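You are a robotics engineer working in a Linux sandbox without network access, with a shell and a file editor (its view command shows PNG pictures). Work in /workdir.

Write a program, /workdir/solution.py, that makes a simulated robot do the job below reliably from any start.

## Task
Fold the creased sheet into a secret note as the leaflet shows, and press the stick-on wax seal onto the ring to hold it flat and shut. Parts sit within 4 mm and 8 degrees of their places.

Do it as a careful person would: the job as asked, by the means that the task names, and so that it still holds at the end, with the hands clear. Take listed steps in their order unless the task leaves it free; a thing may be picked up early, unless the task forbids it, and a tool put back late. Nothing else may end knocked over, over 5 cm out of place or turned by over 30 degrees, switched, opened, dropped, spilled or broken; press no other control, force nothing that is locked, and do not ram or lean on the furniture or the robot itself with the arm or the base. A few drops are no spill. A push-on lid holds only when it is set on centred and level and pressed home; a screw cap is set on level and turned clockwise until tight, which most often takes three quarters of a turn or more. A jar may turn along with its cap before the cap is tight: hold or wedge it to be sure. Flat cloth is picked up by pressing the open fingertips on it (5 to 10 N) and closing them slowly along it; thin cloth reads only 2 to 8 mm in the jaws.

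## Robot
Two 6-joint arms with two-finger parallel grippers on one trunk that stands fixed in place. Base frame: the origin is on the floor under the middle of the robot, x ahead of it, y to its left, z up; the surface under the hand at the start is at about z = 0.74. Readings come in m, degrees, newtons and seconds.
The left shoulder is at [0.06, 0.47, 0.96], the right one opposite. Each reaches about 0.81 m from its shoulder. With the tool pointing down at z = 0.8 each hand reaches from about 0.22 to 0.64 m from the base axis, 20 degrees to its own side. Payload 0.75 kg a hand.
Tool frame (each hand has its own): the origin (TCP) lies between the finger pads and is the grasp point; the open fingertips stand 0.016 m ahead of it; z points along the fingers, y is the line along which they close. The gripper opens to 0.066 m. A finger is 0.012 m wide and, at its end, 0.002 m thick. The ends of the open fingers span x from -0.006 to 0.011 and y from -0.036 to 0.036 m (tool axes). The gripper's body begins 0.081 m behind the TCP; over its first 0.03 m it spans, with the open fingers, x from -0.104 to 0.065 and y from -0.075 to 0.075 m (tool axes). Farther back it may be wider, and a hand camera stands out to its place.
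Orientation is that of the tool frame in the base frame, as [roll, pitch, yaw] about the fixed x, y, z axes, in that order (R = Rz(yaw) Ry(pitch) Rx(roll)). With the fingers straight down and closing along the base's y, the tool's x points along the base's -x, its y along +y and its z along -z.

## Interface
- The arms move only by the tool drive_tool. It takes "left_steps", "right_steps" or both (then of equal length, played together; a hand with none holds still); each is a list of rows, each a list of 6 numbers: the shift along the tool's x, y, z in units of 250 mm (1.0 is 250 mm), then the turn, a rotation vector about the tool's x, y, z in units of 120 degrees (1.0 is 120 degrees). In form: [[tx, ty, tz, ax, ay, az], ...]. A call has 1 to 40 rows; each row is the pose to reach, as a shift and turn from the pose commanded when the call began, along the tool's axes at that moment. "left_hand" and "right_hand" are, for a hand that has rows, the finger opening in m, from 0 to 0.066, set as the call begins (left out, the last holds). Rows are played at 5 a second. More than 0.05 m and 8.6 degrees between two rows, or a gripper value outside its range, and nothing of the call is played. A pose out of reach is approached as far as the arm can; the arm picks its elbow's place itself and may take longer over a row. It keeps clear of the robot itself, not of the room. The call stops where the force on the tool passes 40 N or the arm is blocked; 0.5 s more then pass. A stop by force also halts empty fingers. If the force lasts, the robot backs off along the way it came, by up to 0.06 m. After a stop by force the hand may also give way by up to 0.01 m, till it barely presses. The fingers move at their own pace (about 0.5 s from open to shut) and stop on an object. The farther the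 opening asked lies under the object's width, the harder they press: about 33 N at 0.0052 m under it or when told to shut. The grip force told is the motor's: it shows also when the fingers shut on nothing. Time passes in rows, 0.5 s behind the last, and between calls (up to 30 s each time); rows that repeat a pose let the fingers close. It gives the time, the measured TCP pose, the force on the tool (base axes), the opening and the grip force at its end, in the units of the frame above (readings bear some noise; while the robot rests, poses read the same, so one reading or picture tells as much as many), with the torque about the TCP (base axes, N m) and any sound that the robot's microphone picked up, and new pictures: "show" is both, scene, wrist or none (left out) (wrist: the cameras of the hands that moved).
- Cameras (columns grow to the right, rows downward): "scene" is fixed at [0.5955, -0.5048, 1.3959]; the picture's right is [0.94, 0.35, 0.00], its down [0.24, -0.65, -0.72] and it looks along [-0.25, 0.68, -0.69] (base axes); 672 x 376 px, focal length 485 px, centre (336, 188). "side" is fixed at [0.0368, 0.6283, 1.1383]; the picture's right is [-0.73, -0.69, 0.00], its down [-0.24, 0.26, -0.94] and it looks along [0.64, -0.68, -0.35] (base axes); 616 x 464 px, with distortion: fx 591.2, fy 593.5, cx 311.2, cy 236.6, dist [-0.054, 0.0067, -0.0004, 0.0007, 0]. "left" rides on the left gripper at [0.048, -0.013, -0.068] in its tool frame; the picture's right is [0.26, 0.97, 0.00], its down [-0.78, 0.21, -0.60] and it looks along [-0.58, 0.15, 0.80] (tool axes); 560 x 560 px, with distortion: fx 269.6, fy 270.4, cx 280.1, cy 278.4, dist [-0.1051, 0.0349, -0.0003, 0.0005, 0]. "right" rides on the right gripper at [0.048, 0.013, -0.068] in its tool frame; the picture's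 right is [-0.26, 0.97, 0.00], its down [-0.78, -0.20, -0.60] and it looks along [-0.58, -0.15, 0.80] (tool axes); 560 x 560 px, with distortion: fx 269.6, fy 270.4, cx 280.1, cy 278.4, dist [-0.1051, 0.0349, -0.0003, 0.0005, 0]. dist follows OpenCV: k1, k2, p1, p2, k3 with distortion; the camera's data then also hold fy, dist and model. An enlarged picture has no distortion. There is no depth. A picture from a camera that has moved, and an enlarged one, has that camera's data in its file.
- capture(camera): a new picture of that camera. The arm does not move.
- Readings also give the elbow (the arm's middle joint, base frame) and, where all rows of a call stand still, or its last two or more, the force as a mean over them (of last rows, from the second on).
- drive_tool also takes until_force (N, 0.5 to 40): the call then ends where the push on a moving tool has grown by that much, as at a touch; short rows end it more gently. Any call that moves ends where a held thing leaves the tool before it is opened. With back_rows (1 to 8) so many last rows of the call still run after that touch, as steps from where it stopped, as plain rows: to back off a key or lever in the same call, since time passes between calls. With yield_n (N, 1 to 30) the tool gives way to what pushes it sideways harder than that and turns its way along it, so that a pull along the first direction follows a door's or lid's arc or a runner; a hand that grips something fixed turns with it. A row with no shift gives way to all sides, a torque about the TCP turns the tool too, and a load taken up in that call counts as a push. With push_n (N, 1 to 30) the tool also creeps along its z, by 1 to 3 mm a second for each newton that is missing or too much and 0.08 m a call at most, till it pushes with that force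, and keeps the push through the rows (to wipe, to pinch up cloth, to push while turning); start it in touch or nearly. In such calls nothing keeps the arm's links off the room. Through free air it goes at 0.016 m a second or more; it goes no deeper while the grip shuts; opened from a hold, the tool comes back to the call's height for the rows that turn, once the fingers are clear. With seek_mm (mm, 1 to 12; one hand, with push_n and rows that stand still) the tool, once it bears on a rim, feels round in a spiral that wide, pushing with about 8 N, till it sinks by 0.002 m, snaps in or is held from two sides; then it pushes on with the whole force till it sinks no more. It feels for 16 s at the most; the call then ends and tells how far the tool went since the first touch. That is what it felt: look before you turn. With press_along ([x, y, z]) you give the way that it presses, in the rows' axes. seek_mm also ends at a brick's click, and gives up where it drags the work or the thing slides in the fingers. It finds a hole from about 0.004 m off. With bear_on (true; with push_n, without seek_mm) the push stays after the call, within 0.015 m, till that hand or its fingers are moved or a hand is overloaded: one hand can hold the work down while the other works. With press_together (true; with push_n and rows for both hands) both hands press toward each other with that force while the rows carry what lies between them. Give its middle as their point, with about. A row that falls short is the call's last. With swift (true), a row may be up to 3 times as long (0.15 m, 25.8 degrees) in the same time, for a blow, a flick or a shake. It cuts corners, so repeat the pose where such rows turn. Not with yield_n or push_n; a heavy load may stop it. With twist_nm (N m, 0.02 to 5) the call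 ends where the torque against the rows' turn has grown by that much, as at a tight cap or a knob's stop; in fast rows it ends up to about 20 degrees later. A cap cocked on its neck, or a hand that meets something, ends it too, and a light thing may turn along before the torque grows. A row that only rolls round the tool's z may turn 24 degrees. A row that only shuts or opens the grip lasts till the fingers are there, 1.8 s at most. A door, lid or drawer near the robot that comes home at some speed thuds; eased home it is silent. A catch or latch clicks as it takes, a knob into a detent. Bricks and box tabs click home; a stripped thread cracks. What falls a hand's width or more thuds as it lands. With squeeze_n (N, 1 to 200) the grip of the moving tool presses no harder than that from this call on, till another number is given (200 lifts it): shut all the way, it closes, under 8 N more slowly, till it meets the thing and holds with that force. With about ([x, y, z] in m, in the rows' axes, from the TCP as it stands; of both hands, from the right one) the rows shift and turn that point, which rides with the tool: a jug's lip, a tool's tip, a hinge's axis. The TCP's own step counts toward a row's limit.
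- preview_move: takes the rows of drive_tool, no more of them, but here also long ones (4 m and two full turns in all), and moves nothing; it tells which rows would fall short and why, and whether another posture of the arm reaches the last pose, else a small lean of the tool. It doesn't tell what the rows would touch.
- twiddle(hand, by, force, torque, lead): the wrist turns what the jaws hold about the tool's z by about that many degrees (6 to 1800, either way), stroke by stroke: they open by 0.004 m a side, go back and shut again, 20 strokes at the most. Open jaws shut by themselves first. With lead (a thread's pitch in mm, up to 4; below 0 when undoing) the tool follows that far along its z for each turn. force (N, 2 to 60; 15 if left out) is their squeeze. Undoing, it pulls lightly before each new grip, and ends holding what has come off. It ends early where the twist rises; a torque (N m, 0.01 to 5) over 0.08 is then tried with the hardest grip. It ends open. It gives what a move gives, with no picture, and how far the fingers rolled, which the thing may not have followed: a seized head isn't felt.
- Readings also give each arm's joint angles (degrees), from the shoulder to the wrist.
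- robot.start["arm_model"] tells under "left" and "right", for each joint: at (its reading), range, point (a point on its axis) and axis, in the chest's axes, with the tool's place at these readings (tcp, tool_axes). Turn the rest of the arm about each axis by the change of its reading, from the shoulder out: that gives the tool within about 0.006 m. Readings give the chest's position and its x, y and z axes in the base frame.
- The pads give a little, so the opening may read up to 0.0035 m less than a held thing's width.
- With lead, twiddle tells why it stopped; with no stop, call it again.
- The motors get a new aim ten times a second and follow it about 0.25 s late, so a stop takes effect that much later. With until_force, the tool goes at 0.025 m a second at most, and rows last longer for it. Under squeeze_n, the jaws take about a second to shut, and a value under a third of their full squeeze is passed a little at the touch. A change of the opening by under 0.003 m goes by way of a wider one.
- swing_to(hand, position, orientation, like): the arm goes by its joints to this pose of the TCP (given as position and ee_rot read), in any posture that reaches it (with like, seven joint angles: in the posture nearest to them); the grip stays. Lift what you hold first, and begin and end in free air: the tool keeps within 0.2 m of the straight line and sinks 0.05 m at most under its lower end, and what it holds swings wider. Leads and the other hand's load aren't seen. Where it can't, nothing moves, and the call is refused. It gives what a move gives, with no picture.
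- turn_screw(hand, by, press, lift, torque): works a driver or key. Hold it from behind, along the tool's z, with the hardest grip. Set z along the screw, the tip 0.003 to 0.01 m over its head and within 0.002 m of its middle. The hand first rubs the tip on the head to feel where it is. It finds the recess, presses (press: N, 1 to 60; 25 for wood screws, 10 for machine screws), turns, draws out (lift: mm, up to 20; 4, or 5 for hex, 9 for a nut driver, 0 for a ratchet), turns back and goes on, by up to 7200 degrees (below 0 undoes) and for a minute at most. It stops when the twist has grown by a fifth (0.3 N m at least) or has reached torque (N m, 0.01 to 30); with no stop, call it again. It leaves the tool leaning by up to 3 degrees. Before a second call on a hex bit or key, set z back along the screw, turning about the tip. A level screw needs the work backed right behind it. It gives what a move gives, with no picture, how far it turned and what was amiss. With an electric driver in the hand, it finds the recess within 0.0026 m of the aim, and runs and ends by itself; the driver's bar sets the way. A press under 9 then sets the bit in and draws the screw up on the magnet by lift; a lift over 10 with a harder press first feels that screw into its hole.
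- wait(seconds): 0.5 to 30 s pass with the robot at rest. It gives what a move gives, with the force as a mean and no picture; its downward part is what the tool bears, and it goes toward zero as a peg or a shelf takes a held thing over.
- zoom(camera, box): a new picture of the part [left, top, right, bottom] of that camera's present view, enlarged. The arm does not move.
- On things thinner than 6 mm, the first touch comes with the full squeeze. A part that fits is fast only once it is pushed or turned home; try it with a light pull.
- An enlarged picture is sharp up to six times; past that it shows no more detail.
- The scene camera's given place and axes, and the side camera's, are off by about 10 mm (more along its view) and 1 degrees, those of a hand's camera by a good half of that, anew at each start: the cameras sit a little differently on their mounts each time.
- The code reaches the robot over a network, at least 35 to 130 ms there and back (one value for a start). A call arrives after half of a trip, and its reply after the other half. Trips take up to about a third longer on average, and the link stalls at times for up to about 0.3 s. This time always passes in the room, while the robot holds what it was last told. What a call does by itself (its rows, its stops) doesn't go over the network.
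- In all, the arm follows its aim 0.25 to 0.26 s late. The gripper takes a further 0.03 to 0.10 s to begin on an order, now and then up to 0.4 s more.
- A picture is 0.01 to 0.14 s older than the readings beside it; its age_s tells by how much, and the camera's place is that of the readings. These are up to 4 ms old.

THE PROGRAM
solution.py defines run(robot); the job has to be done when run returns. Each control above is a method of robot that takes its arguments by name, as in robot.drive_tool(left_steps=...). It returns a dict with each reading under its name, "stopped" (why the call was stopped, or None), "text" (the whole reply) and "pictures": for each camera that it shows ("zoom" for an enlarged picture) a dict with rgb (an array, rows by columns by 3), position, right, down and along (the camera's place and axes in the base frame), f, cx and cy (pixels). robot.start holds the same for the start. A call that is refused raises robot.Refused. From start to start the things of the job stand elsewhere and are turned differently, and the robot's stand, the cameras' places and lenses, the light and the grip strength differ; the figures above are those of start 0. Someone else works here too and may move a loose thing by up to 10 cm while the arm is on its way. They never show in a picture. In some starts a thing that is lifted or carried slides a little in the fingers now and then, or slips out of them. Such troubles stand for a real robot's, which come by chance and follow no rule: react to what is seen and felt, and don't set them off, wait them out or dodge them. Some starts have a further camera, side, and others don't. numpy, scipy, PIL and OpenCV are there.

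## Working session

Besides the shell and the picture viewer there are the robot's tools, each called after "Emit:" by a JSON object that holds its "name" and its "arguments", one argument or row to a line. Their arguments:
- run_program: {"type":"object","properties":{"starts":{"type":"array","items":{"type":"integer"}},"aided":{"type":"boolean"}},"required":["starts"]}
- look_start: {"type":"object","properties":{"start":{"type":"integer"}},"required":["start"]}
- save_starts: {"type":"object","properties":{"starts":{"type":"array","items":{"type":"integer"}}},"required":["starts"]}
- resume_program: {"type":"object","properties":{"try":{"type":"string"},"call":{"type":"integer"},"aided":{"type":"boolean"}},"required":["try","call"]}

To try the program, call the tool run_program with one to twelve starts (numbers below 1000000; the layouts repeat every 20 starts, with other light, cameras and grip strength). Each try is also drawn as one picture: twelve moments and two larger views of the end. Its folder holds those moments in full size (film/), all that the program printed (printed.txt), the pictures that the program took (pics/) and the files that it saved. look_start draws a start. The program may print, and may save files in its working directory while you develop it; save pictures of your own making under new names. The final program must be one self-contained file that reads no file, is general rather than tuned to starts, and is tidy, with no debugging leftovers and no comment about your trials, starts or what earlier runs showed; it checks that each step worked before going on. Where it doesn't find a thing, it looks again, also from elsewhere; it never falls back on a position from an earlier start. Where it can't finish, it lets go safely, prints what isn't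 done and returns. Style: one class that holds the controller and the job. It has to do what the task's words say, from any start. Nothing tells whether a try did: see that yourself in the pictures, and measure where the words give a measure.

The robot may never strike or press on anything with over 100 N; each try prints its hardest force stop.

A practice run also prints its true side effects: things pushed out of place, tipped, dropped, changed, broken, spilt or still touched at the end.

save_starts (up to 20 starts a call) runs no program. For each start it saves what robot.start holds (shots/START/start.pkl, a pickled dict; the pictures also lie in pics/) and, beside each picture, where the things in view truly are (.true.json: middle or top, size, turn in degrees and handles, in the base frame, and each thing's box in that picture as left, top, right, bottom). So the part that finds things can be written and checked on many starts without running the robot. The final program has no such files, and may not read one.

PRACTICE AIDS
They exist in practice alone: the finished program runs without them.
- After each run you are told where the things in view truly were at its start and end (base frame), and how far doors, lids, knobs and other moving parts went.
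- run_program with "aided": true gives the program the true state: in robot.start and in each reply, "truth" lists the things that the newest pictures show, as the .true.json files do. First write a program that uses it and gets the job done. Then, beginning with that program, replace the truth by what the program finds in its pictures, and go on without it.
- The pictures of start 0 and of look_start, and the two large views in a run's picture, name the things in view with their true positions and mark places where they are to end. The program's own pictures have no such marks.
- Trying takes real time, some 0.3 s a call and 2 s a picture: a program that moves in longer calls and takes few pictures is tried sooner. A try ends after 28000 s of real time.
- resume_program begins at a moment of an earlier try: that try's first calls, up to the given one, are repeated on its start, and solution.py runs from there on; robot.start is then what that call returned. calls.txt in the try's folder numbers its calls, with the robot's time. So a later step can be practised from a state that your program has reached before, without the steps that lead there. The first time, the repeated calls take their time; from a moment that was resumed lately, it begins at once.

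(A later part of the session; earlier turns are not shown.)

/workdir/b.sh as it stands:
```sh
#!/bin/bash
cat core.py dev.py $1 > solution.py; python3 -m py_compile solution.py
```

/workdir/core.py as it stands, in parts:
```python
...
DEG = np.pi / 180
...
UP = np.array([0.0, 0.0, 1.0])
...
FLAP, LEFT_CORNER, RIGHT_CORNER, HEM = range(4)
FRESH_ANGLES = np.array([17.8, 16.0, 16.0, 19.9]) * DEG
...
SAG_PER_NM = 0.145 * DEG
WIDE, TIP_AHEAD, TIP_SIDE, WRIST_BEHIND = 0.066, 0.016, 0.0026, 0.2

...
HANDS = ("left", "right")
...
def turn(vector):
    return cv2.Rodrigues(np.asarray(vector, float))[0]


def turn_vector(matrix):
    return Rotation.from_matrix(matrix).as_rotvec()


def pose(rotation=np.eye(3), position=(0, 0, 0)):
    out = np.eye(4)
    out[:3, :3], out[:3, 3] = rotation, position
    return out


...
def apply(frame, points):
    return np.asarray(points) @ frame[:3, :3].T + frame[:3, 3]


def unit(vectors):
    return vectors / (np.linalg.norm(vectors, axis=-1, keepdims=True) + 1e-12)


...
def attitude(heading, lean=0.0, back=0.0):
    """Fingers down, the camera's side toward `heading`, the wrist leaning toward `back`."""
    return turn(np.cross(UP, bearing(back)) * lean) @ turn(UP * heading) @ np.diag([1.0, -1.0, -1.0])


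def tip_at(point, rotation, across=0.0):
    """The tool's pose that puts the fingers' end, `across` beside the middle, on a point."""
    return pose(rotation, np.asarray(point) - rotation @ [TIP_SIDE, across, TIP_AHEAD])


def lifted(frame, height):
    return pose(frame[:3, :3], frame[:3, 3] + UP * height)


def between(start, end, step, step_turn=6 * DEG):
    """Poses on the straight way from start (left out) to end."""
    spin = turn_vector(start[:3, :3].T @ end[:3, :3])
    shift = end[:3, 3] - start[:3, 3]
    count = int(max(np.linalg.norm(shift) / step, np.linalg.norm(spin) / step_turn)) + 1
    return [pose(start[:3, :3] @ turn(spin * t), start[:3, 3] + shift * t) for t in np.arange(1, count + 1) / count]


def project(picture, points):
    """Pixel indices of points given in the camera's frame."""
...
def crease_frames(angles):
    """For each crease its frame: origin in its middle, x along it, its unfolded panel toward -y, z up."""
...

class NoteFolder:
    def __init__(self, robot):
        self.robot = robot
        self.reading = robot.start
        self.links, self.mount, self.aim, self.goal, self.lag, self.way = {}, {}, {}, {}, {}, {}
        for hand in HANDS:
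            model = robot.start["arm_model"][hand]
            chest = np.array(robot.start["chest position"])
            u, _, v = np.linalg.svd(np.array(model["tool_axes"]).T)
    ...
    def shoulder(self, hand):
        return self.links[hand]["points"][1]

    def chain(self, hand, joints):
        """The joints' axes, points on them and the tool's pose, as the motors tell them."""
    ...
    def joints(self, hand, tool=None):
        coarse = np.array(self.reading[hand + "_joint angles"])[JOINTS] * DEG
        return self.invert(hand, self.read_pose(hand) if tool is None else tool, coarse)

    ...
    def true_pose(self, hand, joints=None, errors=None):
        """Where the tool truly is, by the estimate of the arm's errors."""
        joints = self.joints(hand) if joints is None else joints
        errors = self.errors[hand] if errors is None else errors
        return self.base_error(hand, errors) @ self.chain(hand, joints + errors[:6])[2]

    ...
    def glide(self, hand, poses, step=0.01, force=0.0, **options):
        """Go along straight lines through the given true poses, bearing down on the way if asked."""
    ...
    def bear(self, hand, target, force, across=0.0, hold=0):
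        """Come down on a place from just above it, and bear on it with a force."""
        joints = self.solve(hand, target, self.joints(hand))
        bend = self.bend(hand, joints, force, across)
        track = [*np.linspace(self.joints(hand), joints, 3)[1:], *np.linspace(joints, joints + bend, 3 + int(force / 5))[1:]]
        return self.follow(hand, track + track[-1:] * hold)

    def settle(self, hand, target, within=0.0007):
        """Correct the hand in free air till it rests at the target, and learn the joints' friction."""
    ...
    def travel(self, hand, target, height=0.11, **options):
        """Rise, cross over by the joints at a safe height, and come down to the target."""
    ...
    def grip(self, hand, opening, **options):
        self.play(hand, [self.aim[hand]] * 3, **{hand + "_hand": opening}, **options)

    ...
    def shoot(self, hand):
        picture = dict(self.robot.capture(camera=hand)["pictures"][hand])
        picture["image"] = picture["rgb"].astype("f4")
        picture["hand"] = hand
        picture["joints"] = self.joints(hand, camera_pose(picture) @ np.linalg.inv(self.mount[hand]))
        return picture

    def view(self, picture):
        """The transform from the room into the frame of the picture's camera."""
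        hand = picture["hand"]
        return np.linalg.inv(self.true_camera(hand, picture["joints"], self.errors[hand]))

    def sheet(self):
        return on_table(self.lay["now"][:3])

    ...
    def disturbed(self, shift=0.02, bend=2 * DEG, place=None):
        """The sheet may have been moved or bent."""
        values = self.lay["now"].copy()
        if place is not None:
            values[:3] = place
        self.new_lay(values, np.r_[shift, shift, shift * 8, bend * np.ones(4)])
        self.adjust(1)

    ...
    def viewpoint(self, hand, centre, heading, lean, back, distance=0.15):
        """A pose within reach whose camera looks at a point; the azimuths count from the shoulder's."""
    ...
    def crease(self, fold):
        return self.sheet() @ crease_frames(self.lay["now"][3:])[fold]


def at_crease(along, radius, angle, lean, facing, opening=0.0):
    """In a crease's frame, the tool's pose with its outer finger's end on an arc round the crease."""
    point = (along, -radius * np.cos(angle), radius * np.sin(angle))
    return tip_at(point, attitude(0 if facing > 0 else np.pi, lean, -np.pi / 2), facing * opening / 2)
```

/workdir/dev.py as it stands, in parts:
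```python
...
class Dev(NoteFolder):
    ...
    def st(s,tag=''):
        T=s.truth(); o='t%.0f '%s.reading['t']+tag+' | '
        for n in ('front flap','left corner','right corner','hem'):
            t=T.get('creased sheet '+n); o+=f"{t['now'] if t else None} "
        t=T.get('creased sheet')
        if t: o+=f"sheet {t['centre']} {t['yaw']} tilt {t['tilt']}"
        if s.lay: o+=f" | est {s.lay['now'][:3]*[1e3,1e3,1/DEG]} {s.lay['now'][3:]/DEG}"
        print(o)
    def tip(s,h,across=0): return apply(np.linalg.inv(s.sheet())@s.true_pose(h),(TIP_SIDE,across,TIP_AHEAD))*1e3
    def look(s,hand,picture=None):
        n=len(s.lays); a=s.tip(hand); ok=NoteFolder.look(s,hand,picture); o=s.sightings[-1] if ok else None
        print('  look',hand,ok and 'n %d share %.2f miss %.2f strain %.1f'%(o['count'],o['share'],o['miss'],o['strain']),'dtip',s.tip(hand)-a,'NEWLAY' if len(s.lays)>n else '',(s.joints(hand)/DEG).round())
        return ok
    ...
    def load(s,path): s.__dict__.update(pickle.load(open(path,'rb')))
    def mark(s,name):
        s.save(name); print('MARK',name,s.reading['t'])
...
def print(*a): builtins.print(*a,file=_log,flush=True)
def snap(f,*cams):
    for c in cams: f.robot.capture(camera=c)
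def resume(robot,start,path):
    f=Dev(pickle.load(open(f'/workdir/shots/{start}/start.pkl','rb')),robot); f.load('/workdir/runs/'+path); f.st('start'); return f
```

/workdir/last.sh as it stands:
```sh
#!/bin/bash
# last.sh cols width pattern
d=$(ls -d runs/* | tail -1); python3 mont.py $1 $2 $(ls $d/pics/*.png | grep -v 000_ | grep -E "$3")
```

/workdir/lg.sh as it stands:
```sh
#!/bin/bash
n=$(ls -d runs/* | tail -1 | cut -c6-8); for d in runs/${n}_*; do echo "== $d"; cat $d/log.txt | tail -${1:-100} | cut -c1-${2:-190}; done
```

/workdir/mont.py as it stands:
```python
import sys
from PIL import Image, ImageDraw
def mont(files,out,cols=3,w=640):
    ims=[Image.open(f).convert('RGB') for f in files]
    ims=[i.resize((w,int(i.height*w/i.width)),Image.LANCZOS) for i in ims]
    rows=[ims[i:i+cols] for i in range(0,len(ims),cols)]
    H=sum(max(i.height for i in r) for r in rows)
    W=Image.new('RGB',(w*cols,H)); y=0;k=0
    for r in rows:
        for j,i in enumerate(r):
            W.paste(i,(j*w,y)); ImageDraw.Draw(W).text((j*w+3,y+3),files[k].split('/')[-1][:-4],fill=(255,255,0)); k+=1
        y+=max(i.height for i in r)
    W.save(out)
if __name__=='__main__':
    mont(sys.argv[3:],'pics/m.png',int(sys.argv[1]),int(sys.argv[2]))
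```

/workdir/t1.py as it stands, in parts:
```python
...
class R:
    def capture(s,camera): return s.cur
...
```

```bash
cd /workdir && ./lg.sh; ./last.sh 2 500 .; tail -2 $(ls -d runs/* | tail -1)/calls.txt
```

```text
== runs/021_start9
t96 start | 18.4 -14.3 -14.2 26.1 sheet [0.367, 0.169, 0.74] 0.0 tilt 0 | est [367.19 164.22  -0.31] [18.46 16.32 14.46 25.99]
0.0009397875007868622 [ 32.03  26.1  135.12  90.37  29.74 -56.54]
t106 held | 18.4 -14.3 -14.3 26.0 sheet [0.367, 0.169, 0.74] 0.0 tilt 0 | est [367.19 164.22  -0.31] [18.46 16.32 14.46 25.99]
[-70.35  34.99   0.06]
0.0009512109180150892 [  44.99   51.44   74.75   65.88   33.16 -173.26]
t117 in | 19.3 -14.4 -14.3 26.0 sheet [0.367, 0.169, 0.74] 0.0 tilt 0 | est [367.19 164.22  -0.31] [18.46 16.32 14.46 25.99]
69 115.2 s capture
70 117.0 s drive_tool
```

View /workdir/pics/m.png

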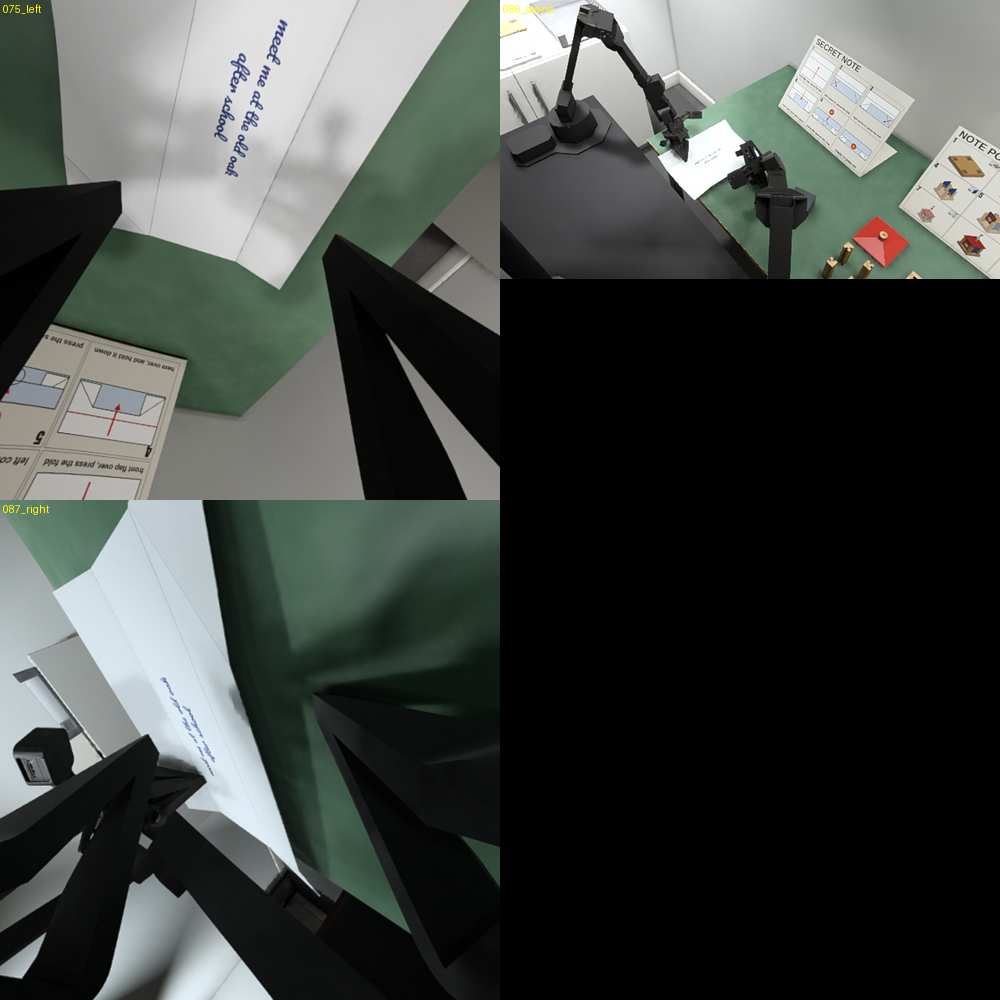

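```bash
cd /workdir && cat > ex2.py <<'E'
def run(robot):
    f=resume(robot,9,'019_start9/turned.pkl')
    S=f.sheet()
    R=attitude(np.pi,0,np.pi/2)
    H=S@tip_at((0,0,0),R)
    f.grip('left',0)
    f.travel('left',lifted(H,0.012)); f.settle('left',lifted(H,0.004),0.0015); f.bear('left',H,7); f.st('held')
    H2=pose(position=(0.02,-0.095,0))@H
    f.glide('left',[H2],0.004,7); f.st('dragged'); f.glide('left',[lifted(H2,0.03)]); f.grip('left',WIDE)
    f.disturbed(0.02,0.03,f.lay['now'][:3]+[0.018,-0.085,0]); f.travel('left',f.viewpoint('left',f.sheet()[:3,3],50,0,0)); f.look('left'); f.st('seen')
    S=f.sheet()
    H=S@tip_at((0.085,0.034,0),attitude(0,35*DEG,np.pi/2))
    f.grip('left',0)
    f.travel('left',lifted(H,0.012)); print(f.settle('left',lifted(H,0.004),0.0015),f.joints('left')/DEG); f.bear('left',H,8); f.st('held'); print(f.tip('left'))
    C=f.crease(FLAP); h='right'; along=-0.04; facing=-1
    P=lambda r,a,lean,o=WIDE,al=along:C@at_crease(al,r,a*DEG,lean*DEG,facing,o)
    T0=P(0.085,4,45)
    f.travel(h,lifted(T0,0.01)); print(f.settle(h,T0,0.0015),f.joints(h)/DEG); snap(f,'scene')
    f.glide(h,[P(0.045,7,45)],0.008); f.st('in')
    for seg in ((20,40,60),(80,100,120),(140,160,172)):
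        f.glide(h,[P(0.044,a,max(20,63-a)) for a in seg],0.008); f.st('arc'); print(f.tip(h,facing*WIDE/2))
    snap(f,'scene',h); f.mark('over')
E
./b.sh ex2.py
```

```text
(no output)
```

Emit:
{"name": "resume_program", "arguments": {
  "try": "019_start9",
  "call": 59,
  "aided": true
}}

```text
start 9: the program ran to its end; ended at 139 s after 24 calls; force stops 0; side effects: none; picture: runs/022_start9/film.png
truly, at the start (base frame, m): creased sheet middle [0.424, 0.106, 0.74], turned -24.0 degrees; stick-on wax seal middle [0.434, -0.175, 0.787], turned -71.0 degrees; creased sheet left corner middle [0.279, 0.069, 0.751], turned to -16.0 degrees (shut -180.0, open 0.0); creased sheet front flap middle [0.392, 0.036, 0.75], turned to 17.8 degrees (shut 180.0, open 0.0); creased sheet hem middle [0.453, 0.171, 0.749], turned to 19.9 degrees (shut 180.0, open 0.0); seal holder middle [0.464, -0.165, 0.762], turned -71.0 degrees; grooved post middle [0.365, -0.365, 0.785], turned 0.0 degrees; creased sheet right corner middle [0.492, -0.027, 0.751], turned to -16.0 degrees (shut -180.0, open 0.0); grooved post middle [0.43, -0.365, 0.785], turned 180.0 degrees; grooved post middle [0.365, -0.43, 0.785], turned -90.0 degrees; grooved post middle [0.43, -0.43, 0.785], turned -90.0 degrees
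truly, at the end (base frame, m): creased sheet middle [0.414, 0.179, 0.74], turned -11.0 degrees; stick-on wax seal middle [0.434, -0.175, 0.787], turned -71.0 degrees; creased sheet front flap middle [0.399, 0.105, 0.75], turned to 18.2 degrees (shut 180.0, open 0.0); creased sheet left corner middle [0.281, 0.111, 0.751], turned to -14.8 degrees (shut -180.0, open 0.0); creased sheet right corner middle [0.511, 0.065, 0.751], turned to -14.8 degrees (shut -180.0, open 0.0); creased sheet hem middle [0.428, 0.249, 0.751], turned to 24.4 degrees (shut 180.0, open 0.0); seal holder middle [0.464, -0.165, 0.762], turned -71.0 degrees; leaflet middle [0.804, -0.007, 0.873], turned -94.0 degrees
truly, parts that move: creased sheet left corner turns from -180 (shut) to 0 (open) degrees: -16 at the start, -16 to -14.3 on the way, -14.8 at the end; creased sheet front flap turns from 180 (shut) to 0 (open) degrees: 17.8 at the start, 16.9 to 18.4 on the way, 18.2 at the end; creased sheet hem turns from 180 (shut) to 0 (open) degrees: 19.9 at the start, 19.9 to 26.1 on the way, 24.4 at the end; creased sheet right corner turns from -180 (shut) to 0 (open) degrees: -16 at the start, -16 to -14.2 on the way, -14.8 at the end
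```

```bash
cd /workdir && ./lg.sh; d=$(ls -d runs/* | tail -1); python3 mont.py 2 500 $(ls -t $d/pics/*.png | head -3); tail -2 $d/calls.txt
```

```text
== runs/022_start9
t96 start | 18.4 -14.3 -14.2 26.1 sheet [0.367, 0.169, 0.74] 0.0 tilt 0 | est [367.19 164.22  -0.31] [18.46 16.32 14.46 25.99]
t103 held | 18.4 -14.3 -14.2 26.1 sheet [0.367, 0.169, 0.74] 0.0 tilt 0 | est [367.19 164.22  -0.31] [18.46 16.32 14.46 25.99]
t109 dragged | 16.9 -14.8 -14.8 24.4 sheet [0.393, 0.083, 0.74] 0.0 tilt 0 | est [367.19 164.22  -0.31] [18.46 16.32 14.46 25.99]
  look left n 134 share 0.99 miss 0.07 strain 0.5 dtip [-7.26  0.35  0.07]  [49. 37. 66. -2. 76. 48.]
t114 seen | 16.9 -14.8 -14.8 24.4 sheet [0.393, 0.083, 0.74] 0.0 tilt 0 | est [392.14  78.85   0.18] [16.8  16.32 14.94 24.46]
STOP left None : 0.0663
right_grasp_force: 0.2
right_joint angles: [29.6, -7.5, 0.0, 117.1, 5.3, 70.1, 36.6]
right_elbow: [0.0782, -0.4595, 1.2623]
left joints allow a turn about the tool's z of: [0.0, -350.0]
chest position: [-0.0002, 0.0001, 0.9601]
chest axes: [[1.0, 0.0, 0.0], [0.0, 1.0, 0.0], [0.0, 0.0, 1.0]]
STOP left None : 0.0663
right_grasp_force: 0.0
right_joint angles: [29.6, -7.5, 0.0, 117.1, 5.3, 70.1, 36.6]
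right_elbow: [0.0782, -0.4595, 1.2623]
left joints allow a turn about the tool's z of: [0.0, -350.0]
chest position: [-0.0002, 0.0001, 0.9601]
chest axes: [[1.0, 0.0, 0.0], [0.0, 1.0, 0.0], [0.0, 0.0, 1.0]]
0.08679905685446707 [  30.33   35.68   86.57   39.47   47.05 -175.48]
STOP left None : 0.0663
right_grasp_force: 0.1
right_joint angles: [29.6, -7.5, 0.0, 117.1, 5.3, 70.1, 36.6]
right_elbow: [0.0782, -0.4595, 1.2623]
left joints allow a turn about the tool's z of: [0.0, -350.0]
chest position: [-0.0002, 0.0001, 0.9601]
chest axes: [[1.0, 0.0, 0.0], [0.0, 1.0, 0.0], [0.0, 0.0, 1.0]]
t126 held | 16.9 -14.8 -14.8 24.4 sheet [0.393, 0.083, 0.74] 0.0 tilt 0 | est [392.14  78.85   0.18] [16.8  16.32 14.94 24.46]
[87.64 30.75 80.92]
0.0011370031859236807 [ 42.56  37.51 104.93  89.45  30.71 -25.02]
t133 in | 16.9 -14.8 -14.8 24.4 sheet [0.393, 0.087, 0.74] 0.0 tilt 0 | est [392.14  78.85   0.18] [16.8  16.32 14.94 24.46]
t135 arc | 17.9 -14.8 -14.8 24.4 sheet [0.396, 0.109, 0.751] -3.0 tilt 13 | est [392.14  78.85   0.18] [16.8  16.32 14.94 24.46]
[-39.68 -68.24  38.67]
t137 arc | 18.1 -14.8 -14.8 24.4 sheet [0.405, 0.151, 0.75] -8.0 tilt 12 | est [392.14  78.85   0.18] [16.8  16.32 14.94 24.46]
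[-39.95 -24.63  38.76]
t139 arc | 18.2 -14.8 -14.8 24.4 sheet [0.414, 0.179, 0.74] -11.0 tilt 0 | est [392.14  78.85   0.18] [16.8  16.32 14.94 24.46]
[-37.49  -1.89   7.28]
MARK over 139.1
82 139.2 s capture
83 139.2 s capture
```

View /workdir/pics/m.png

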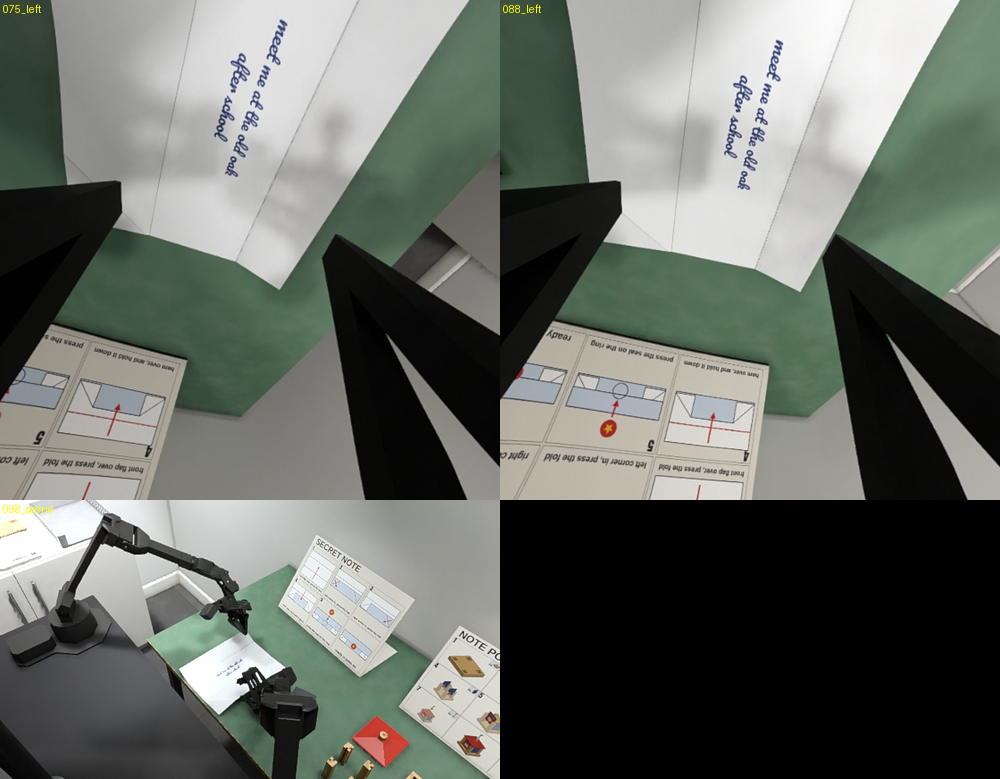

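```bash
cd /workdir && cat > ex3.py <<'E'
def run(robot):
    f=resume(robot,9,'019_start9/turned.pkl')
    A=pose(attitude(np.pi),(0.33,0.03,0.86))
    f.grip('left',0); f.travel('left',A)
    B=pose(attitude(np.pi),(0.33,-0.22,0.86)); f.travel('right',B)
    print(f.links['left']['range']/DEG, f.links['left']['points'], f.links['left']['axes'])
    def prev(T):
        here=f.chain('right',f.aim['right'])[2]
        rows=[np.linalg.inv(here)@p for p in between(here,T,0.008,3*DEG)][:40]
        r=robot.preview_move(right_steps=[np.r_[w[:3,3]/.25,turn_vector(w[:3,:3])/120/DEG].tolist() for w in rows])
        print(len(rows),{k:v for k,v in r.items() if k not in('truth','pictures')})
    prev(pose(attitude(np.pi),(0.33,0.0,0.86)))
    for k,hd in enumerate((180,90,45)):
        f.travel('left',pose(attitude(hd*DEG),(0.33,0.03,0.86)))
        R=attitude(np.pi/2)@turn([0,1.1,0]); 
        f.travel('right',pose(attitude(-np.pi/2,50*DEG,-np.pi/2),(0.33,-0.17,0.9)))
        p=f.shoot('right'); pickle.dump((p['rgb'],{k:p[k] for k in('cx','cy','f','fy','dist')},f.view(p)@f.true_pose('left')),open(f'hand{k}.pkl','wb'))
        z=robot.capture(camera='scene')
E
./b.sh ex3.py
```

```text
(no output)
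```

Emit:
{"name": "resume_program", "arguments": {
  "try": "019_start9",
  "call": 59
}}

```text
start 9: the program ran to its end; ended at 119 s after 17 calls; force stops 0; side effects: none; picture: runs/023_start9/film.png
truly, at the start (base frame, m): creased sheet middle [0.424, 0.106, 0.74], turned -24.0 degrees; stick-on wax seal middle [0.434, -0.175, 0.787], turned -71.0 degrees; creased sheet left corner middle [0.279, 0.069, 0.751], turned to -16.0 degrees (shut -180.0, open 0.0); creased sheet front flap middle [0.392, 0.036, 0.75], turned to 17.8 degrees (shut 180.0, open 0.0); creased sheet hem middle [0.453, 0.171, 0.749], turned to 19.9 degrees (shut 180.0, open 0.0); seal holder middle [0.464, -0.165, 0.762], turned -71.0 degrees; grooved post middle [0.365, -0.365, 0.785], turned 0.0 degrees; creased sheet right corner middle [0.492, -0.027, 0.751], turned to -16.0 degrees (shut -180.0, open 0.0); grooved post middle [0.43, -0.365, 0.785], turned 180.0 degrees; grooved post middle [0.365, -0.43, 0.785], turned -90.0 degrees; grooved post middle [0.43, -0.43, 0.785], turned -90.0 degrees
truly, at the end (base frame, m): creased sheet middle [0.367, 0.169, 0.74], turned 0.0 degrees; stick-on wax seal middle [0.434, -0.175, 0.787], turned -71.0 degrees; creased sheet front flap middle [0.367, 0.093, 0.75], turned to 18.4 degrees (shut 180.0, open 0.0); creased sheet left corner middle [0.25, 0.076, 0.752], turned to -14.3 degrees (shut -180.0, open 0.0); creased sheet right corner middle [0.484, 0.076, 0.752], turned to -14.2 degrees (shut -180.0, open 0.0); seal holder middle [0.464, -0.165, 0.762], turned -71.0 degrees; creased sheet hem middle [0.367, 0.239, 0.752], turned to 26.1 degrees (shut 180.0, open 0.0); grooved post middle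 [0.365, -0.365, 0.785], turned 0.0 degrees; grooved post middle [0.43, -0.365, 0.785], turned 180.0 degrees; grooved post middle [0.365, -0.43, 0.785], turned -90.0 degrees; grooved post middle [0.43, -0.43, 0.785], turned -90.0 degrees; post box roof middle [0.56, -0.395, 0.765], turned -90.0 degrees
truly, parts that move: creased sheet left corner turns from -180 (shut) to 0 (open) degrees: -16 at the start, -16 to -14.3 on the way, -14.3 at the end; creased sheet front flap turns from 180 (shut) to 0 (open) degrees: 17.8 at the start, 17.8 to 18.4 on the way, 18.4 at the end; creased sheet hem turns from 180 (shut) to 0 (open) degrees: 19.9 at the start, 19.9 to 26.1 on the way, 26.1 at the end; creased sheet right corner turns from -180 (shut) to 0 (open) degrees: -16 at the start, -16 to -14.2 on the way, -14.2 at the end
```

```bash
cd /workdir && ./lg.sh 100 900; d=$(ls -d runs/* | tail -1); python3 mont.py 3 450 $(ls $d/pics/*.png | tail -6); tail -2 $d/calls.txt
```

```text
== runs/023_start9
t96 start | None None None None  | est [367.19 164.22  -0.31] [18.46 16.32 14.46 25.99]
[[-175.  175.]
 [-104.   70.]
 [   2.  178.]
 [-175.  175.]
 [-105.  126.]
 [-175.  175.]] [[0.06 0.47 0.91]
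 [0.06 0.47 0.96]
 [0.15 0.36 1.23]
 [0.27 0.2  1.22]
 [0.33 0.12 1.22]
 [0.33 0.12 1.11]] [[ 0.    0.   -1.  ]
 [ 0.79  0.62  0.  ]
 [ 0.79  0.62  0.  ]
 [-0.62  0.79  0.05]
 [ 0.79  0.62 -0.  ]
 [ 0.01 -0.01  1.  ]]
27 {'stopped': None, 'text': 'right hand would fall short: row 21, 22, 23, 24, 25, 26, 27 (row 21: the arm would meet the other arm; short by 0.005 m and 0.0 degrees; no clear posture reaches the last pose from here; it does with the tool turned by [11.0, -11.0, 0.0] degrees about the base axes)', 'right hand would fall short': 'row 21, 22, 23, 24, 25, 26, 27 (row 21: the arm would meet the other arm; short by 0.005 m and 0.0 degrees; no clear posture reaches the last pose from here; it does with the tool turned by [11.0, -11.0, 0.0] degrees about the base axes)'}
75 118.8 s capture
76 118.9 s capture
```

View /workdir/pics/m.png

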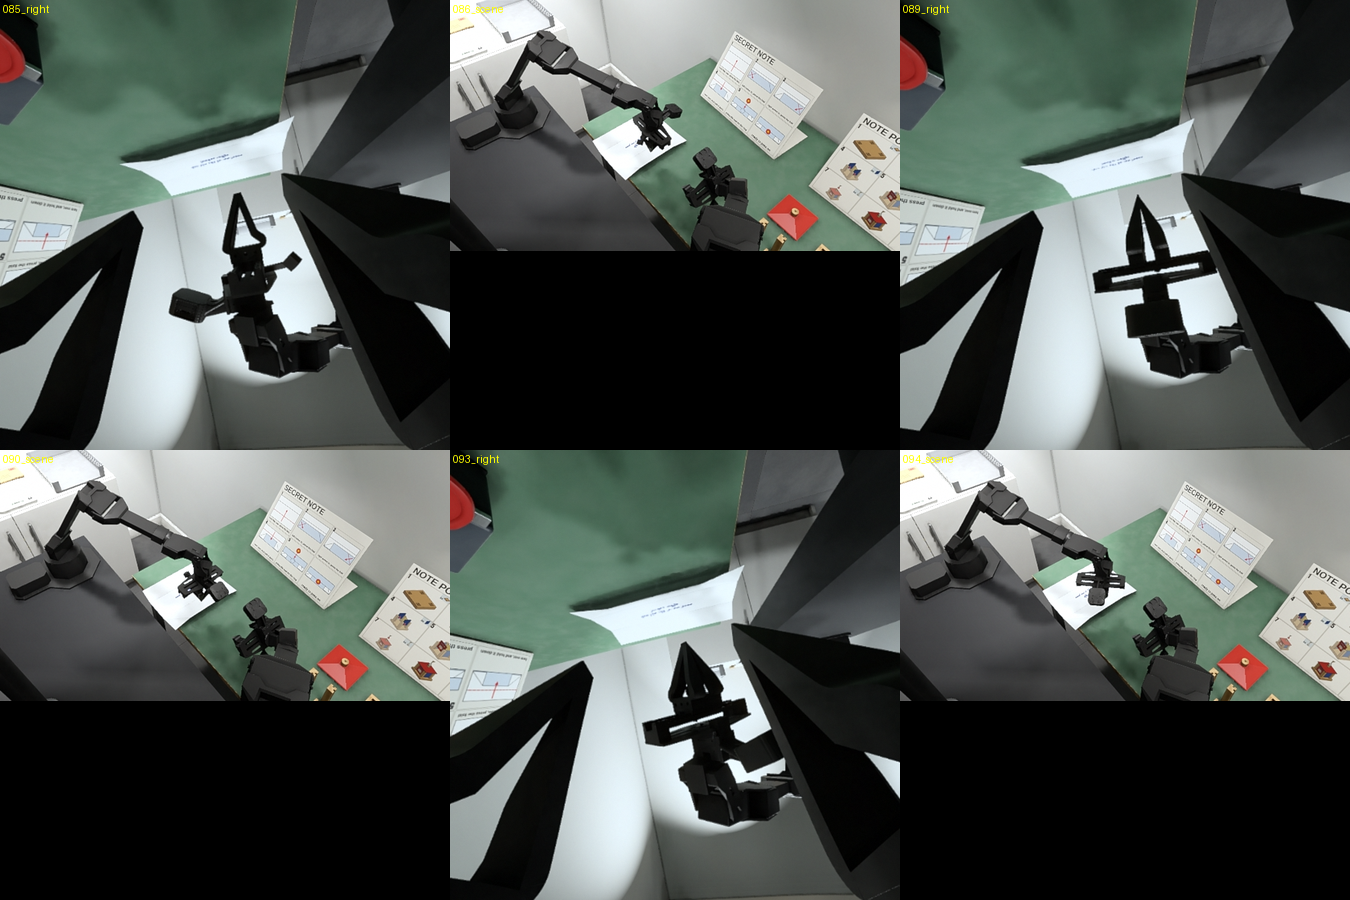

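```bash
cd /workdir && cat > t3.py <<'E'
from core import *
import pickle,glob
def hand_shape(opening):
    y=opening/2
    fingers=[(x,s*(y+dy),z,r) for s in(-1,1) for x,dy,z,r in ((0.002,0.003,0.004,0.009),(0,0.006,-0.012,0.014),(-0.002,0.009,-0.032,0.02),(-0.003,0.008,-0.058,0.022))]
    rail=[(0,v,-0.093,0.021) for v in (-0.062,-0.04,-0.02,0,0.02,0.04,0.062)]
    body=[(0,0,-0.125,0.034),(0,0,-0.16,0.036),(0,0,-0.2,0.04),(0.03,0,-0.095,0.016),(0.055,0,-0.078,0.02),(-0.05,0,-0.122,0.02),(-0.083,0,-0.112,0.034)]
    return np.array(fingers+rail+body)
if __name__=='__main__':
  d=sorted(glob.glob('runs/023*'))[0]; out=[]
  for k in range(3):
    rgb,cam,T=pickle.load(open(f'{d}/hand{k}.pkl','rb'))
    Z=4; im=cv2.resize(np.clip((rgb/255.)**0.6*255,0,255).astype('u1'),None,fx=Z,fy=Z,interpolation=cv2.INTER_CUBIC)
    S=hand_shape(0); P=apply(T,S[:,:3]); px=(project(cam,P)+.5)*Z
    for p,q,s in zip(px,P,S): cv2.circle(im,tuple(p.astype(int)),int(s[3]/q[2]*270*Z),(255,60,60),1)
    c=px.mean(0).astype(int); out.append(im[c[1]-450:c[1]+450,c[0]-380:c[0]+380])
  cv2.imwrite('pics/m.png',cv2.resize(np.hstack(out)[...,::-1],None,fx=.66,fy=.66,interpolation=cv2.INTER_AREA))
E
python3 t3.py
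```

```text
(no output)
```

View /workdir/pics/m.png

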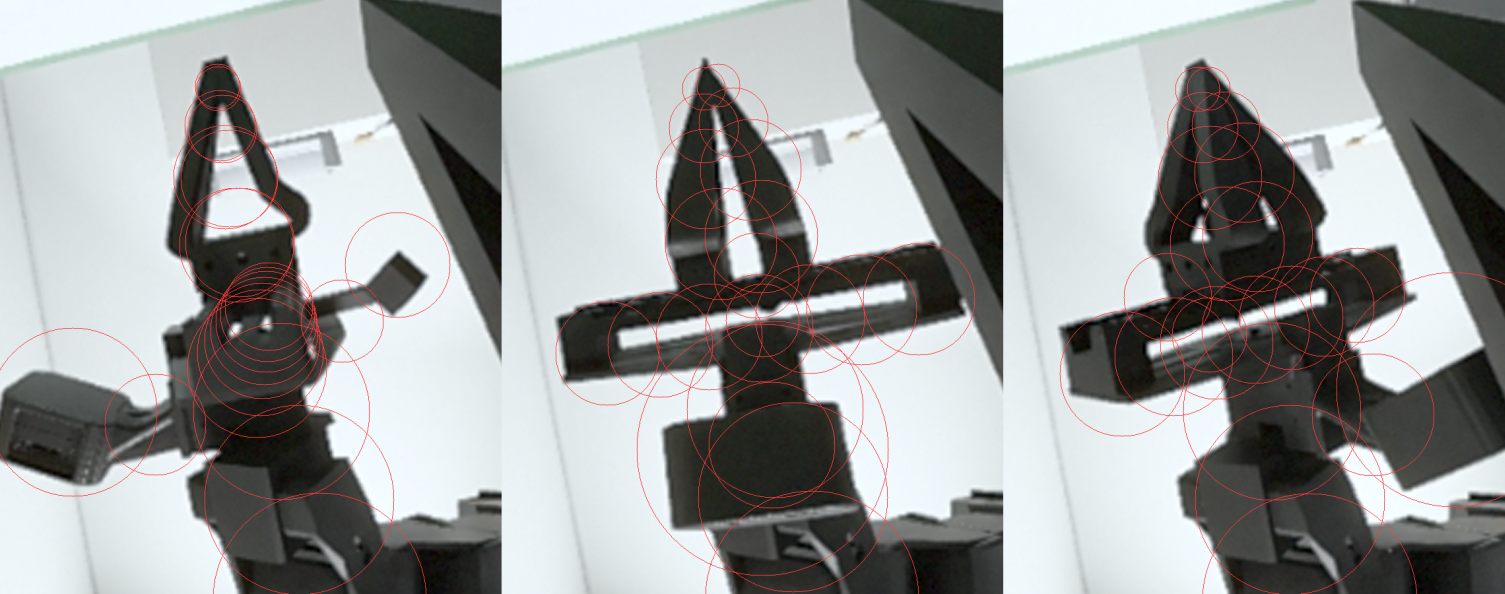

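```bash
cd /workdir && python3 - <<'E'
s=open('core.py').read()
new='''def at_crease(along, radius, angle, lean, facing, opening=0.0):
    """In a crease's frame, the tool's pose with its outer finger's end on an arc round the crease."""
    point = (along, -radius * np.cos(angle), radius * np.sin(angle))
    return tip_at(point, attitude(0 if facing > 0 else np.pi, lean, -np.pi / 2), facing * opening / 2)


def hand_balls(tools, opening):
    """Centres and radii of balls that cover a hand at the given poses."""
    fingers = [(x, side * (opening / 2 + y), z, radius) for side in (-1, 1) for x, y, z, radius in (
        (0.002, 0.003, 0.004, 0.009), (0, 0.005, -0.012, 0.014), (0, 0.007, -0.032, 0.021), (0, 0.004, -0.056, 0.027))]
    rail = [(0, y, -0.093, 0.021) for y in np.linspace(-0.062, 0.062, 7)]
    body = [(0, 0, -0.125, 0.034), (0, 0, -0.16, 0.038), (0, 0, -0.2, 0.042), (0.03, 0, -0.095, 0.016),
            (0.055, 0, -0.078, 0.017), (-0.05, 0, -0.122, 0.02), (-0.083, 0, -0.114, 0.034)]
    balls = np.array(fingers + rail + body)
    return balls[:, :3] @ np.swapaxes(tools[..., :3, :3], -1, -2) + tools[..., None, :3, 3], balls[:, 3]


def hand_gap(tools, opening, other, other_opening):
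    """The least distance between a hand at any of the poses and the other hand."""
    (centres, radii), (others, other_radii) = hand_balls(np.array(tools), opening), hand_balls(other, other_opening)
    return (np.linalg.norm(centres[..., None, :] - others, axis=-1) - radii[:, None] - other_radii).min()


def posture(shoulder, tools):
    """For tool poses: the arm's stretch, its forearm's roll, its wrist's pitch and its wrist's roll."""
    ahead = tools[..., :3, 2]
    reach = tools[..., :3, 3] - WRIST_BEHIND * ahead - shoulder
    stretch, across = np.linalg.norm(reach, axis=-1), unit(np.cross(UP, reach))
    dip = np.arccos(np.clip((stretch ** 2 + FOREARM ** 2 - UPPER_ARM ** 2) / (2 * stretch * FOREARM), -1, 1))[..., None]
    forearm = np.cos(dip) * unit(reach) + np.sin(dip) * np.cross(across, unit(reach))
    hinge = unit(np.cross(forearm, ahead))
    twist = np.arctan2((np.cross(across, hinge) * forearm).sum(-1), (across * hinge).sum(-1))
    roll = np.arctan2((hinge * tools[..., :3, 0]).sum(-1), (hinge * tools[..., :3, 1]).sum(-1))
    return stretch, twist, np.arccos(np.clip((forearm * ahead).sum(-1), -1, 1)), roll


'''
i=s.index('def at_crease'); s=s[:i].rstrip()+'\n'
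s=s.replace('class NoteFolder:',new+'class NoteFolder:')
s=s.replace("WIDE, TIP_AHEAD, TIP_SIDE, WRIST_BEHIND = 0.066, 0.016, 0.0026, 0.2","UPPER_ARM, FOREARM, WRIST_BEHIND = 0.306, 0.3, 0.2\nWIDE, TIP_AHEAD, TIP_SIDE = 0.066, 0.016, 0.0026")
open('core.py','w').write(s)
E
cat > t4.py <<'E'
from core import *
import pickle
np.set_printoptions(precision=3,suppress=True,linewidth=150)
class R: start=pickle.load(open('shots/9/start.pkl','rb'))
f=NoteFolder(R)
for h in HANDS:
  for k in range(3):
    q=np.array([50,20,90,20*k-25,70-10*k,50*k-40])*DEG; T=f.chain(h,q)[2]; print(h,q/DEG,np.array(posture(f.shoulder(h),T))/[1,DEG,DEG,DEG])
C=crease_frames(FRESH_ANGLES)[FLAP]
for hx,al in((0.085,-0.04),(0.11,-0.04),(-0.11,0.03),(-0.09,0.0),(0.09,0)):
  for lean in (25,35):
    H=tip_at((hx,0.034,0),attitude(np.pi,lean*DEG,np.pi/2))
    P=[C@at_crease(al,0.044,a*DEG,max(20,63-a)*DEG,-1,WIDE) for a in range(20,175,15)]
    print(hx,al,lean,hand_gap(P,WIDE,H,0).round(3))
E
python3 t4.py
```

```text
left [ 50.  20.  90. -25.  70. -40.] [ 0.468 24.961 69.98  39.961]
left [50. 20. 90. -5. 60. 10.] [  0.468   5.006  59.954 -10.057]
left [50. 20. 90. 15. 50. 60.] [  0.468 -14.948  49.97  -60.087]
right [ 50.  20.  90. -25.  70. -40.] [  0.468 -24.969  69.983 -39.972]
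right [50. 20. 90. -5. 60. 10.] [ 0.468 -5.013 59.957 10.052]
right [50. 20. 90. 15. 50. 60.] [ 0.468 14.941 49.977 60.084]
0.085 -0.04 25 0.005
0.085 -0.04 35 0.022
0.11 -0.04 25 0.025
0.11 -0.04 35 0.038
-0.11 0.03 25 0.017
-0.11 0.03 35 0.03
-0.09 0.0 25 -0.008
-0.09 0.0 35 0.01
0.09 0 25 -0.011
0.09 0 35 0.009
```

```bash
cd /workdir && sed -i "s/f.look('left'); f.st('seen')/f.look('left'); f.st('seen'); f.mark('seen')/; s/tip_at((0.085,0.034,0),attitude(0,35/tip_at((0.11,0.034,0),attitude(np.pi,35/" ex2.py && cat >> ex2.py <<'E'
    # slide to the crease, then press
    o=WIDE
    def Q(al,r,z,lean): return lifted(C@at_crease(al,r,np.pi,lean*DEG,facing,o),z)
    f.glide(h,[Q(along,0.03,0.004,12),Q(along,0.004,0.004,8)],0.006); f.st('slid'); print(f.settle(h,Q(along,0.004,0.003,8),0.001))
    f.bear(h,Q(along,0.004,0,8),15,facing*o/2,2); f.st('press'); print(f.tip(h,facing*o/2),f.reading['right_contact_force'])
    snap(f,'scene',h); f.mark('pressed')
    f.glide(h,[Q(along,0.004,0.01,8),Q(along,0.004,0.07,8)],0.01); robot.wait(seconds=1); f.st('lifted')
E
./b.sh ex2.py
```

```text
(no output)
```

Emit:
{"name": "resume_program", "arguments": {
  "try": "019_start9",
  "call": 59,
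  "aided": true
}}

```text
start 9: the program ran to its end; ended at 145 s after 30 calls; force stops 0; side effects: wj note is still touched; picture: runs/024_start9/film.png
truly, at the start (base frame, m): creased sheet middle [0.424, 0.106, 0.74], turned -24.0 degrees; stick-on wax seal middle [0.434, -0.175, 0.787], turned -71.0 degrees; creased sheet left corner middle [0.279, 0.069, 0.751], turned to -16.0 degrees (shut -180.0, open 0.0); creased sheet front flap middle [0.392, 0.036, 0.75], turned to 17.8 degrees (shut 180.0, open 0.0); creased sheet hem middle [0.453, 0.171, 0.749], turned to 19.9 degrees (shut 180.0, open 0.0); seal holder middle [0.464, -0.165, 0.762], turned -71.0 degrees; grooved post middle [0.365, -0.365, 0.785], turned 0.0 degrees; creased sheet right corner middle [0.492, -0.027, 0.751], turned to -16.0 degrees (shut -180.0, open 0.0); grooved post middle [0.43, -0.365, 0.785], turned 180.0 degrees; grooved post middle [0.365, -0.43, 0.785], turned -90.0 degrees; grooved post middle [0.43, -0.43, 0.785], turned -90.0 degrees
truly, at the end (base frame, m): creased sheet middle [0.392, 0.085, 0.74], turned 0.0 degrees; stick-on wax seal middle [0.434, -0.175, 0.787], turned -71.0 degrees; creased sheet front flap middle [0.392, 0.04, 0.772], turned to 92.3 degrees (shut 180.0, open 0.0); creased sheet right corner middle [0.51, 0.037, 0.788], turned to -15.1 degrees (shut -180.0, open 0.0); creased sheet left corner middle [0.275, 0.036, 0.788], turned to -15.1 degrees (shut -180.0, open 0.0); creased sheet hem middle [0.392, 0.156, 0.751], turned to 24.4 degrees (shut 180.0, open 0.0); seal holder middle [0.464, -0.165, 0.762], turned -71.0 degrees; leaflet middle [0.804, -0.007, 0.873], turned -94.0 degrees; grooved post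 middle [0.365, -0.365, 0.785], turned 0.0 degrees; grooved post middle [0.43, -0.365, 0.785], turned 180.0 degrees
truly, parts that move: creased sheet left corner turns from -180 (shut) to 0 (open) degrees: -16 at the start, -16 to -14.3 on the way, -15.1 at the end; creased sheet front flap turns from 180 (shut) to 0 (open) degrees: 17.8 at the start, 17.1 to 170.1 on the way, 92.3 at the end; creased sheet hem turns from 180 (shut) to 0 (open) degrees: 19.9 at the start, 19.9 to 26.1 on the way, 24.4 at the end; creased sheet right corner turns from -180 (shut) to 0 (open) degrees: -16 at the start, -16 to -14.2 on the way, -15.1 at the end
```

```bash
cd /workdir && ./lg.sh; d=$(ls -d runs/* | tail -1); python3 mont.py 2 560 $(ls $d/pics/*.png | tail -4); cat > mk.sh <<'E'
#!/bin/bash
# marks -> call numbers of the latest run
n=$(ls -d runs/* | tail -1 | cut -c6-8); for d in runs/${n}_*; do grep MARK $d/log.txt | while read a b t; do echo -n "$d $b: "; awk -v t=$t '$2<=t+0.051{n=$1} END{print n}' $d/calls.txt; done; done
E
chmod +x mk.sh; ./mk.sh
```

```text
== runs/024_start9
t96 start | 18.4 -14.3 -14.2 26.1 sheet [0.367, 0.169, 0.74] 0.0 tilt 0 | est [367.19 164.22  -0.31] [18.46 16.32 14.46 25.99]
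t103 held | 18.4 -14.3 -14.2 26.1 sheet [0.367, 0.169, 0.74] 0.0 tilt 0 | est [367.19 164.22  -0.31] [18.46 16.32 14.46 25.99]
t109 dragged | 17.1 -14.8 -14.8 24.5 sheet [0.393, 0.084, 0.74] 0.0 tilt 0 | est [367.19 164.22  -0.31] [18.46 16.32 14.46 25.99]
  look left n 134 share 0.99 miss 0.07 strain 0.6 dtip [-7.85 -0.   -0.01]  [49. 37. 66. -2. 77. 48.]
t114 seen | 17.1 -14.8 -14.8 24.5 sheet [0.393, 0.084, 0.74] 0.0 tilt 0 | est [392.73  79.08   0.37] [17.21 16.32 15.4  24.42]
MARK seen 114.1
0.0007807515654247497 [28.08 49.8  79.03 45.45 43.82 -6.08]
t123 held | 17.1 -14.9 -14.9 24.4 sheet [0.392, 0.085, 0.74] 0.0 tilt 0 | est [392.73  79.08   0.37] [17.21 16.32 15.4  24.42]
[110.48  34.61  -0.03]
0.0006970574760308671 [ 42.43  37.63 104.5   88.96  30.67 -24.53]
t130 in | 17.7 -14.9 -14.9 24.4 sheet [0.392, 0.085, 0.74] 0.0 tilt 0 | est [392.73  79.08   0.37] [17.21 16.32 15.4  24.42]
t132 arc | 59.9 -15.0 -14.9 24.4 sheet [0.392, 0.085, 0.74] 0.0 tilt 0 | est [392.73  79.08   0.37] [17.21 16.32 15.4  24.42]
[-40.15 -69.06  38.21]
t134 arc | 115.7 -15.0 -14.9 24.4 sheet [0.392, 0.085, 0.74] 0.0 tilt 0 | est [392.73  79.08   0.37] [17.21 16.32 15.4  24.42]
[-38.83 -25.04  38.66]
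t136 arc | 170.0 -15.0 -14.9 24.4 sheet [0.392, 0.085, 0.74] 0.0 tilt 0 | est [392.73  79.08   0.37] [17.21 16.32 15.4  24.42]
[-37.23  -2.51   7.33]
MARK over 136.1
t138 slid | 125.0 -15.1 -15.1 24.4 sheet [0.392, 0.085, 0.74] 0.0 tilt 0 | est [392.73  79.08   0.37] [17.21 16.32 15.4  24.42]
0.000734264107440056
t141 press | 92.3 -15.1 -15.1 24.4 sheet [0.392, 0.085, 0.74] 0.0 tilt 0 | est [392.73  79.08   0.37] [17.21 16.32 15.4  24.42]
[-38.67 -44.19  -1.  ] [-6.8, -7.5, 22.6]
MARK pressed 140.8
t143 lifted | 92.3 -15.1 -15.1 24.4 sheet [0.392, 0.085, 0.74] 0.0 tilt 0 | est [392.73  79.08   0.37] [17.21 16.32 15.4  24.42]
runs/024_start9 seen: 68
runs/024_start9 over: 81
runs/024_start9 pressed: 86
```

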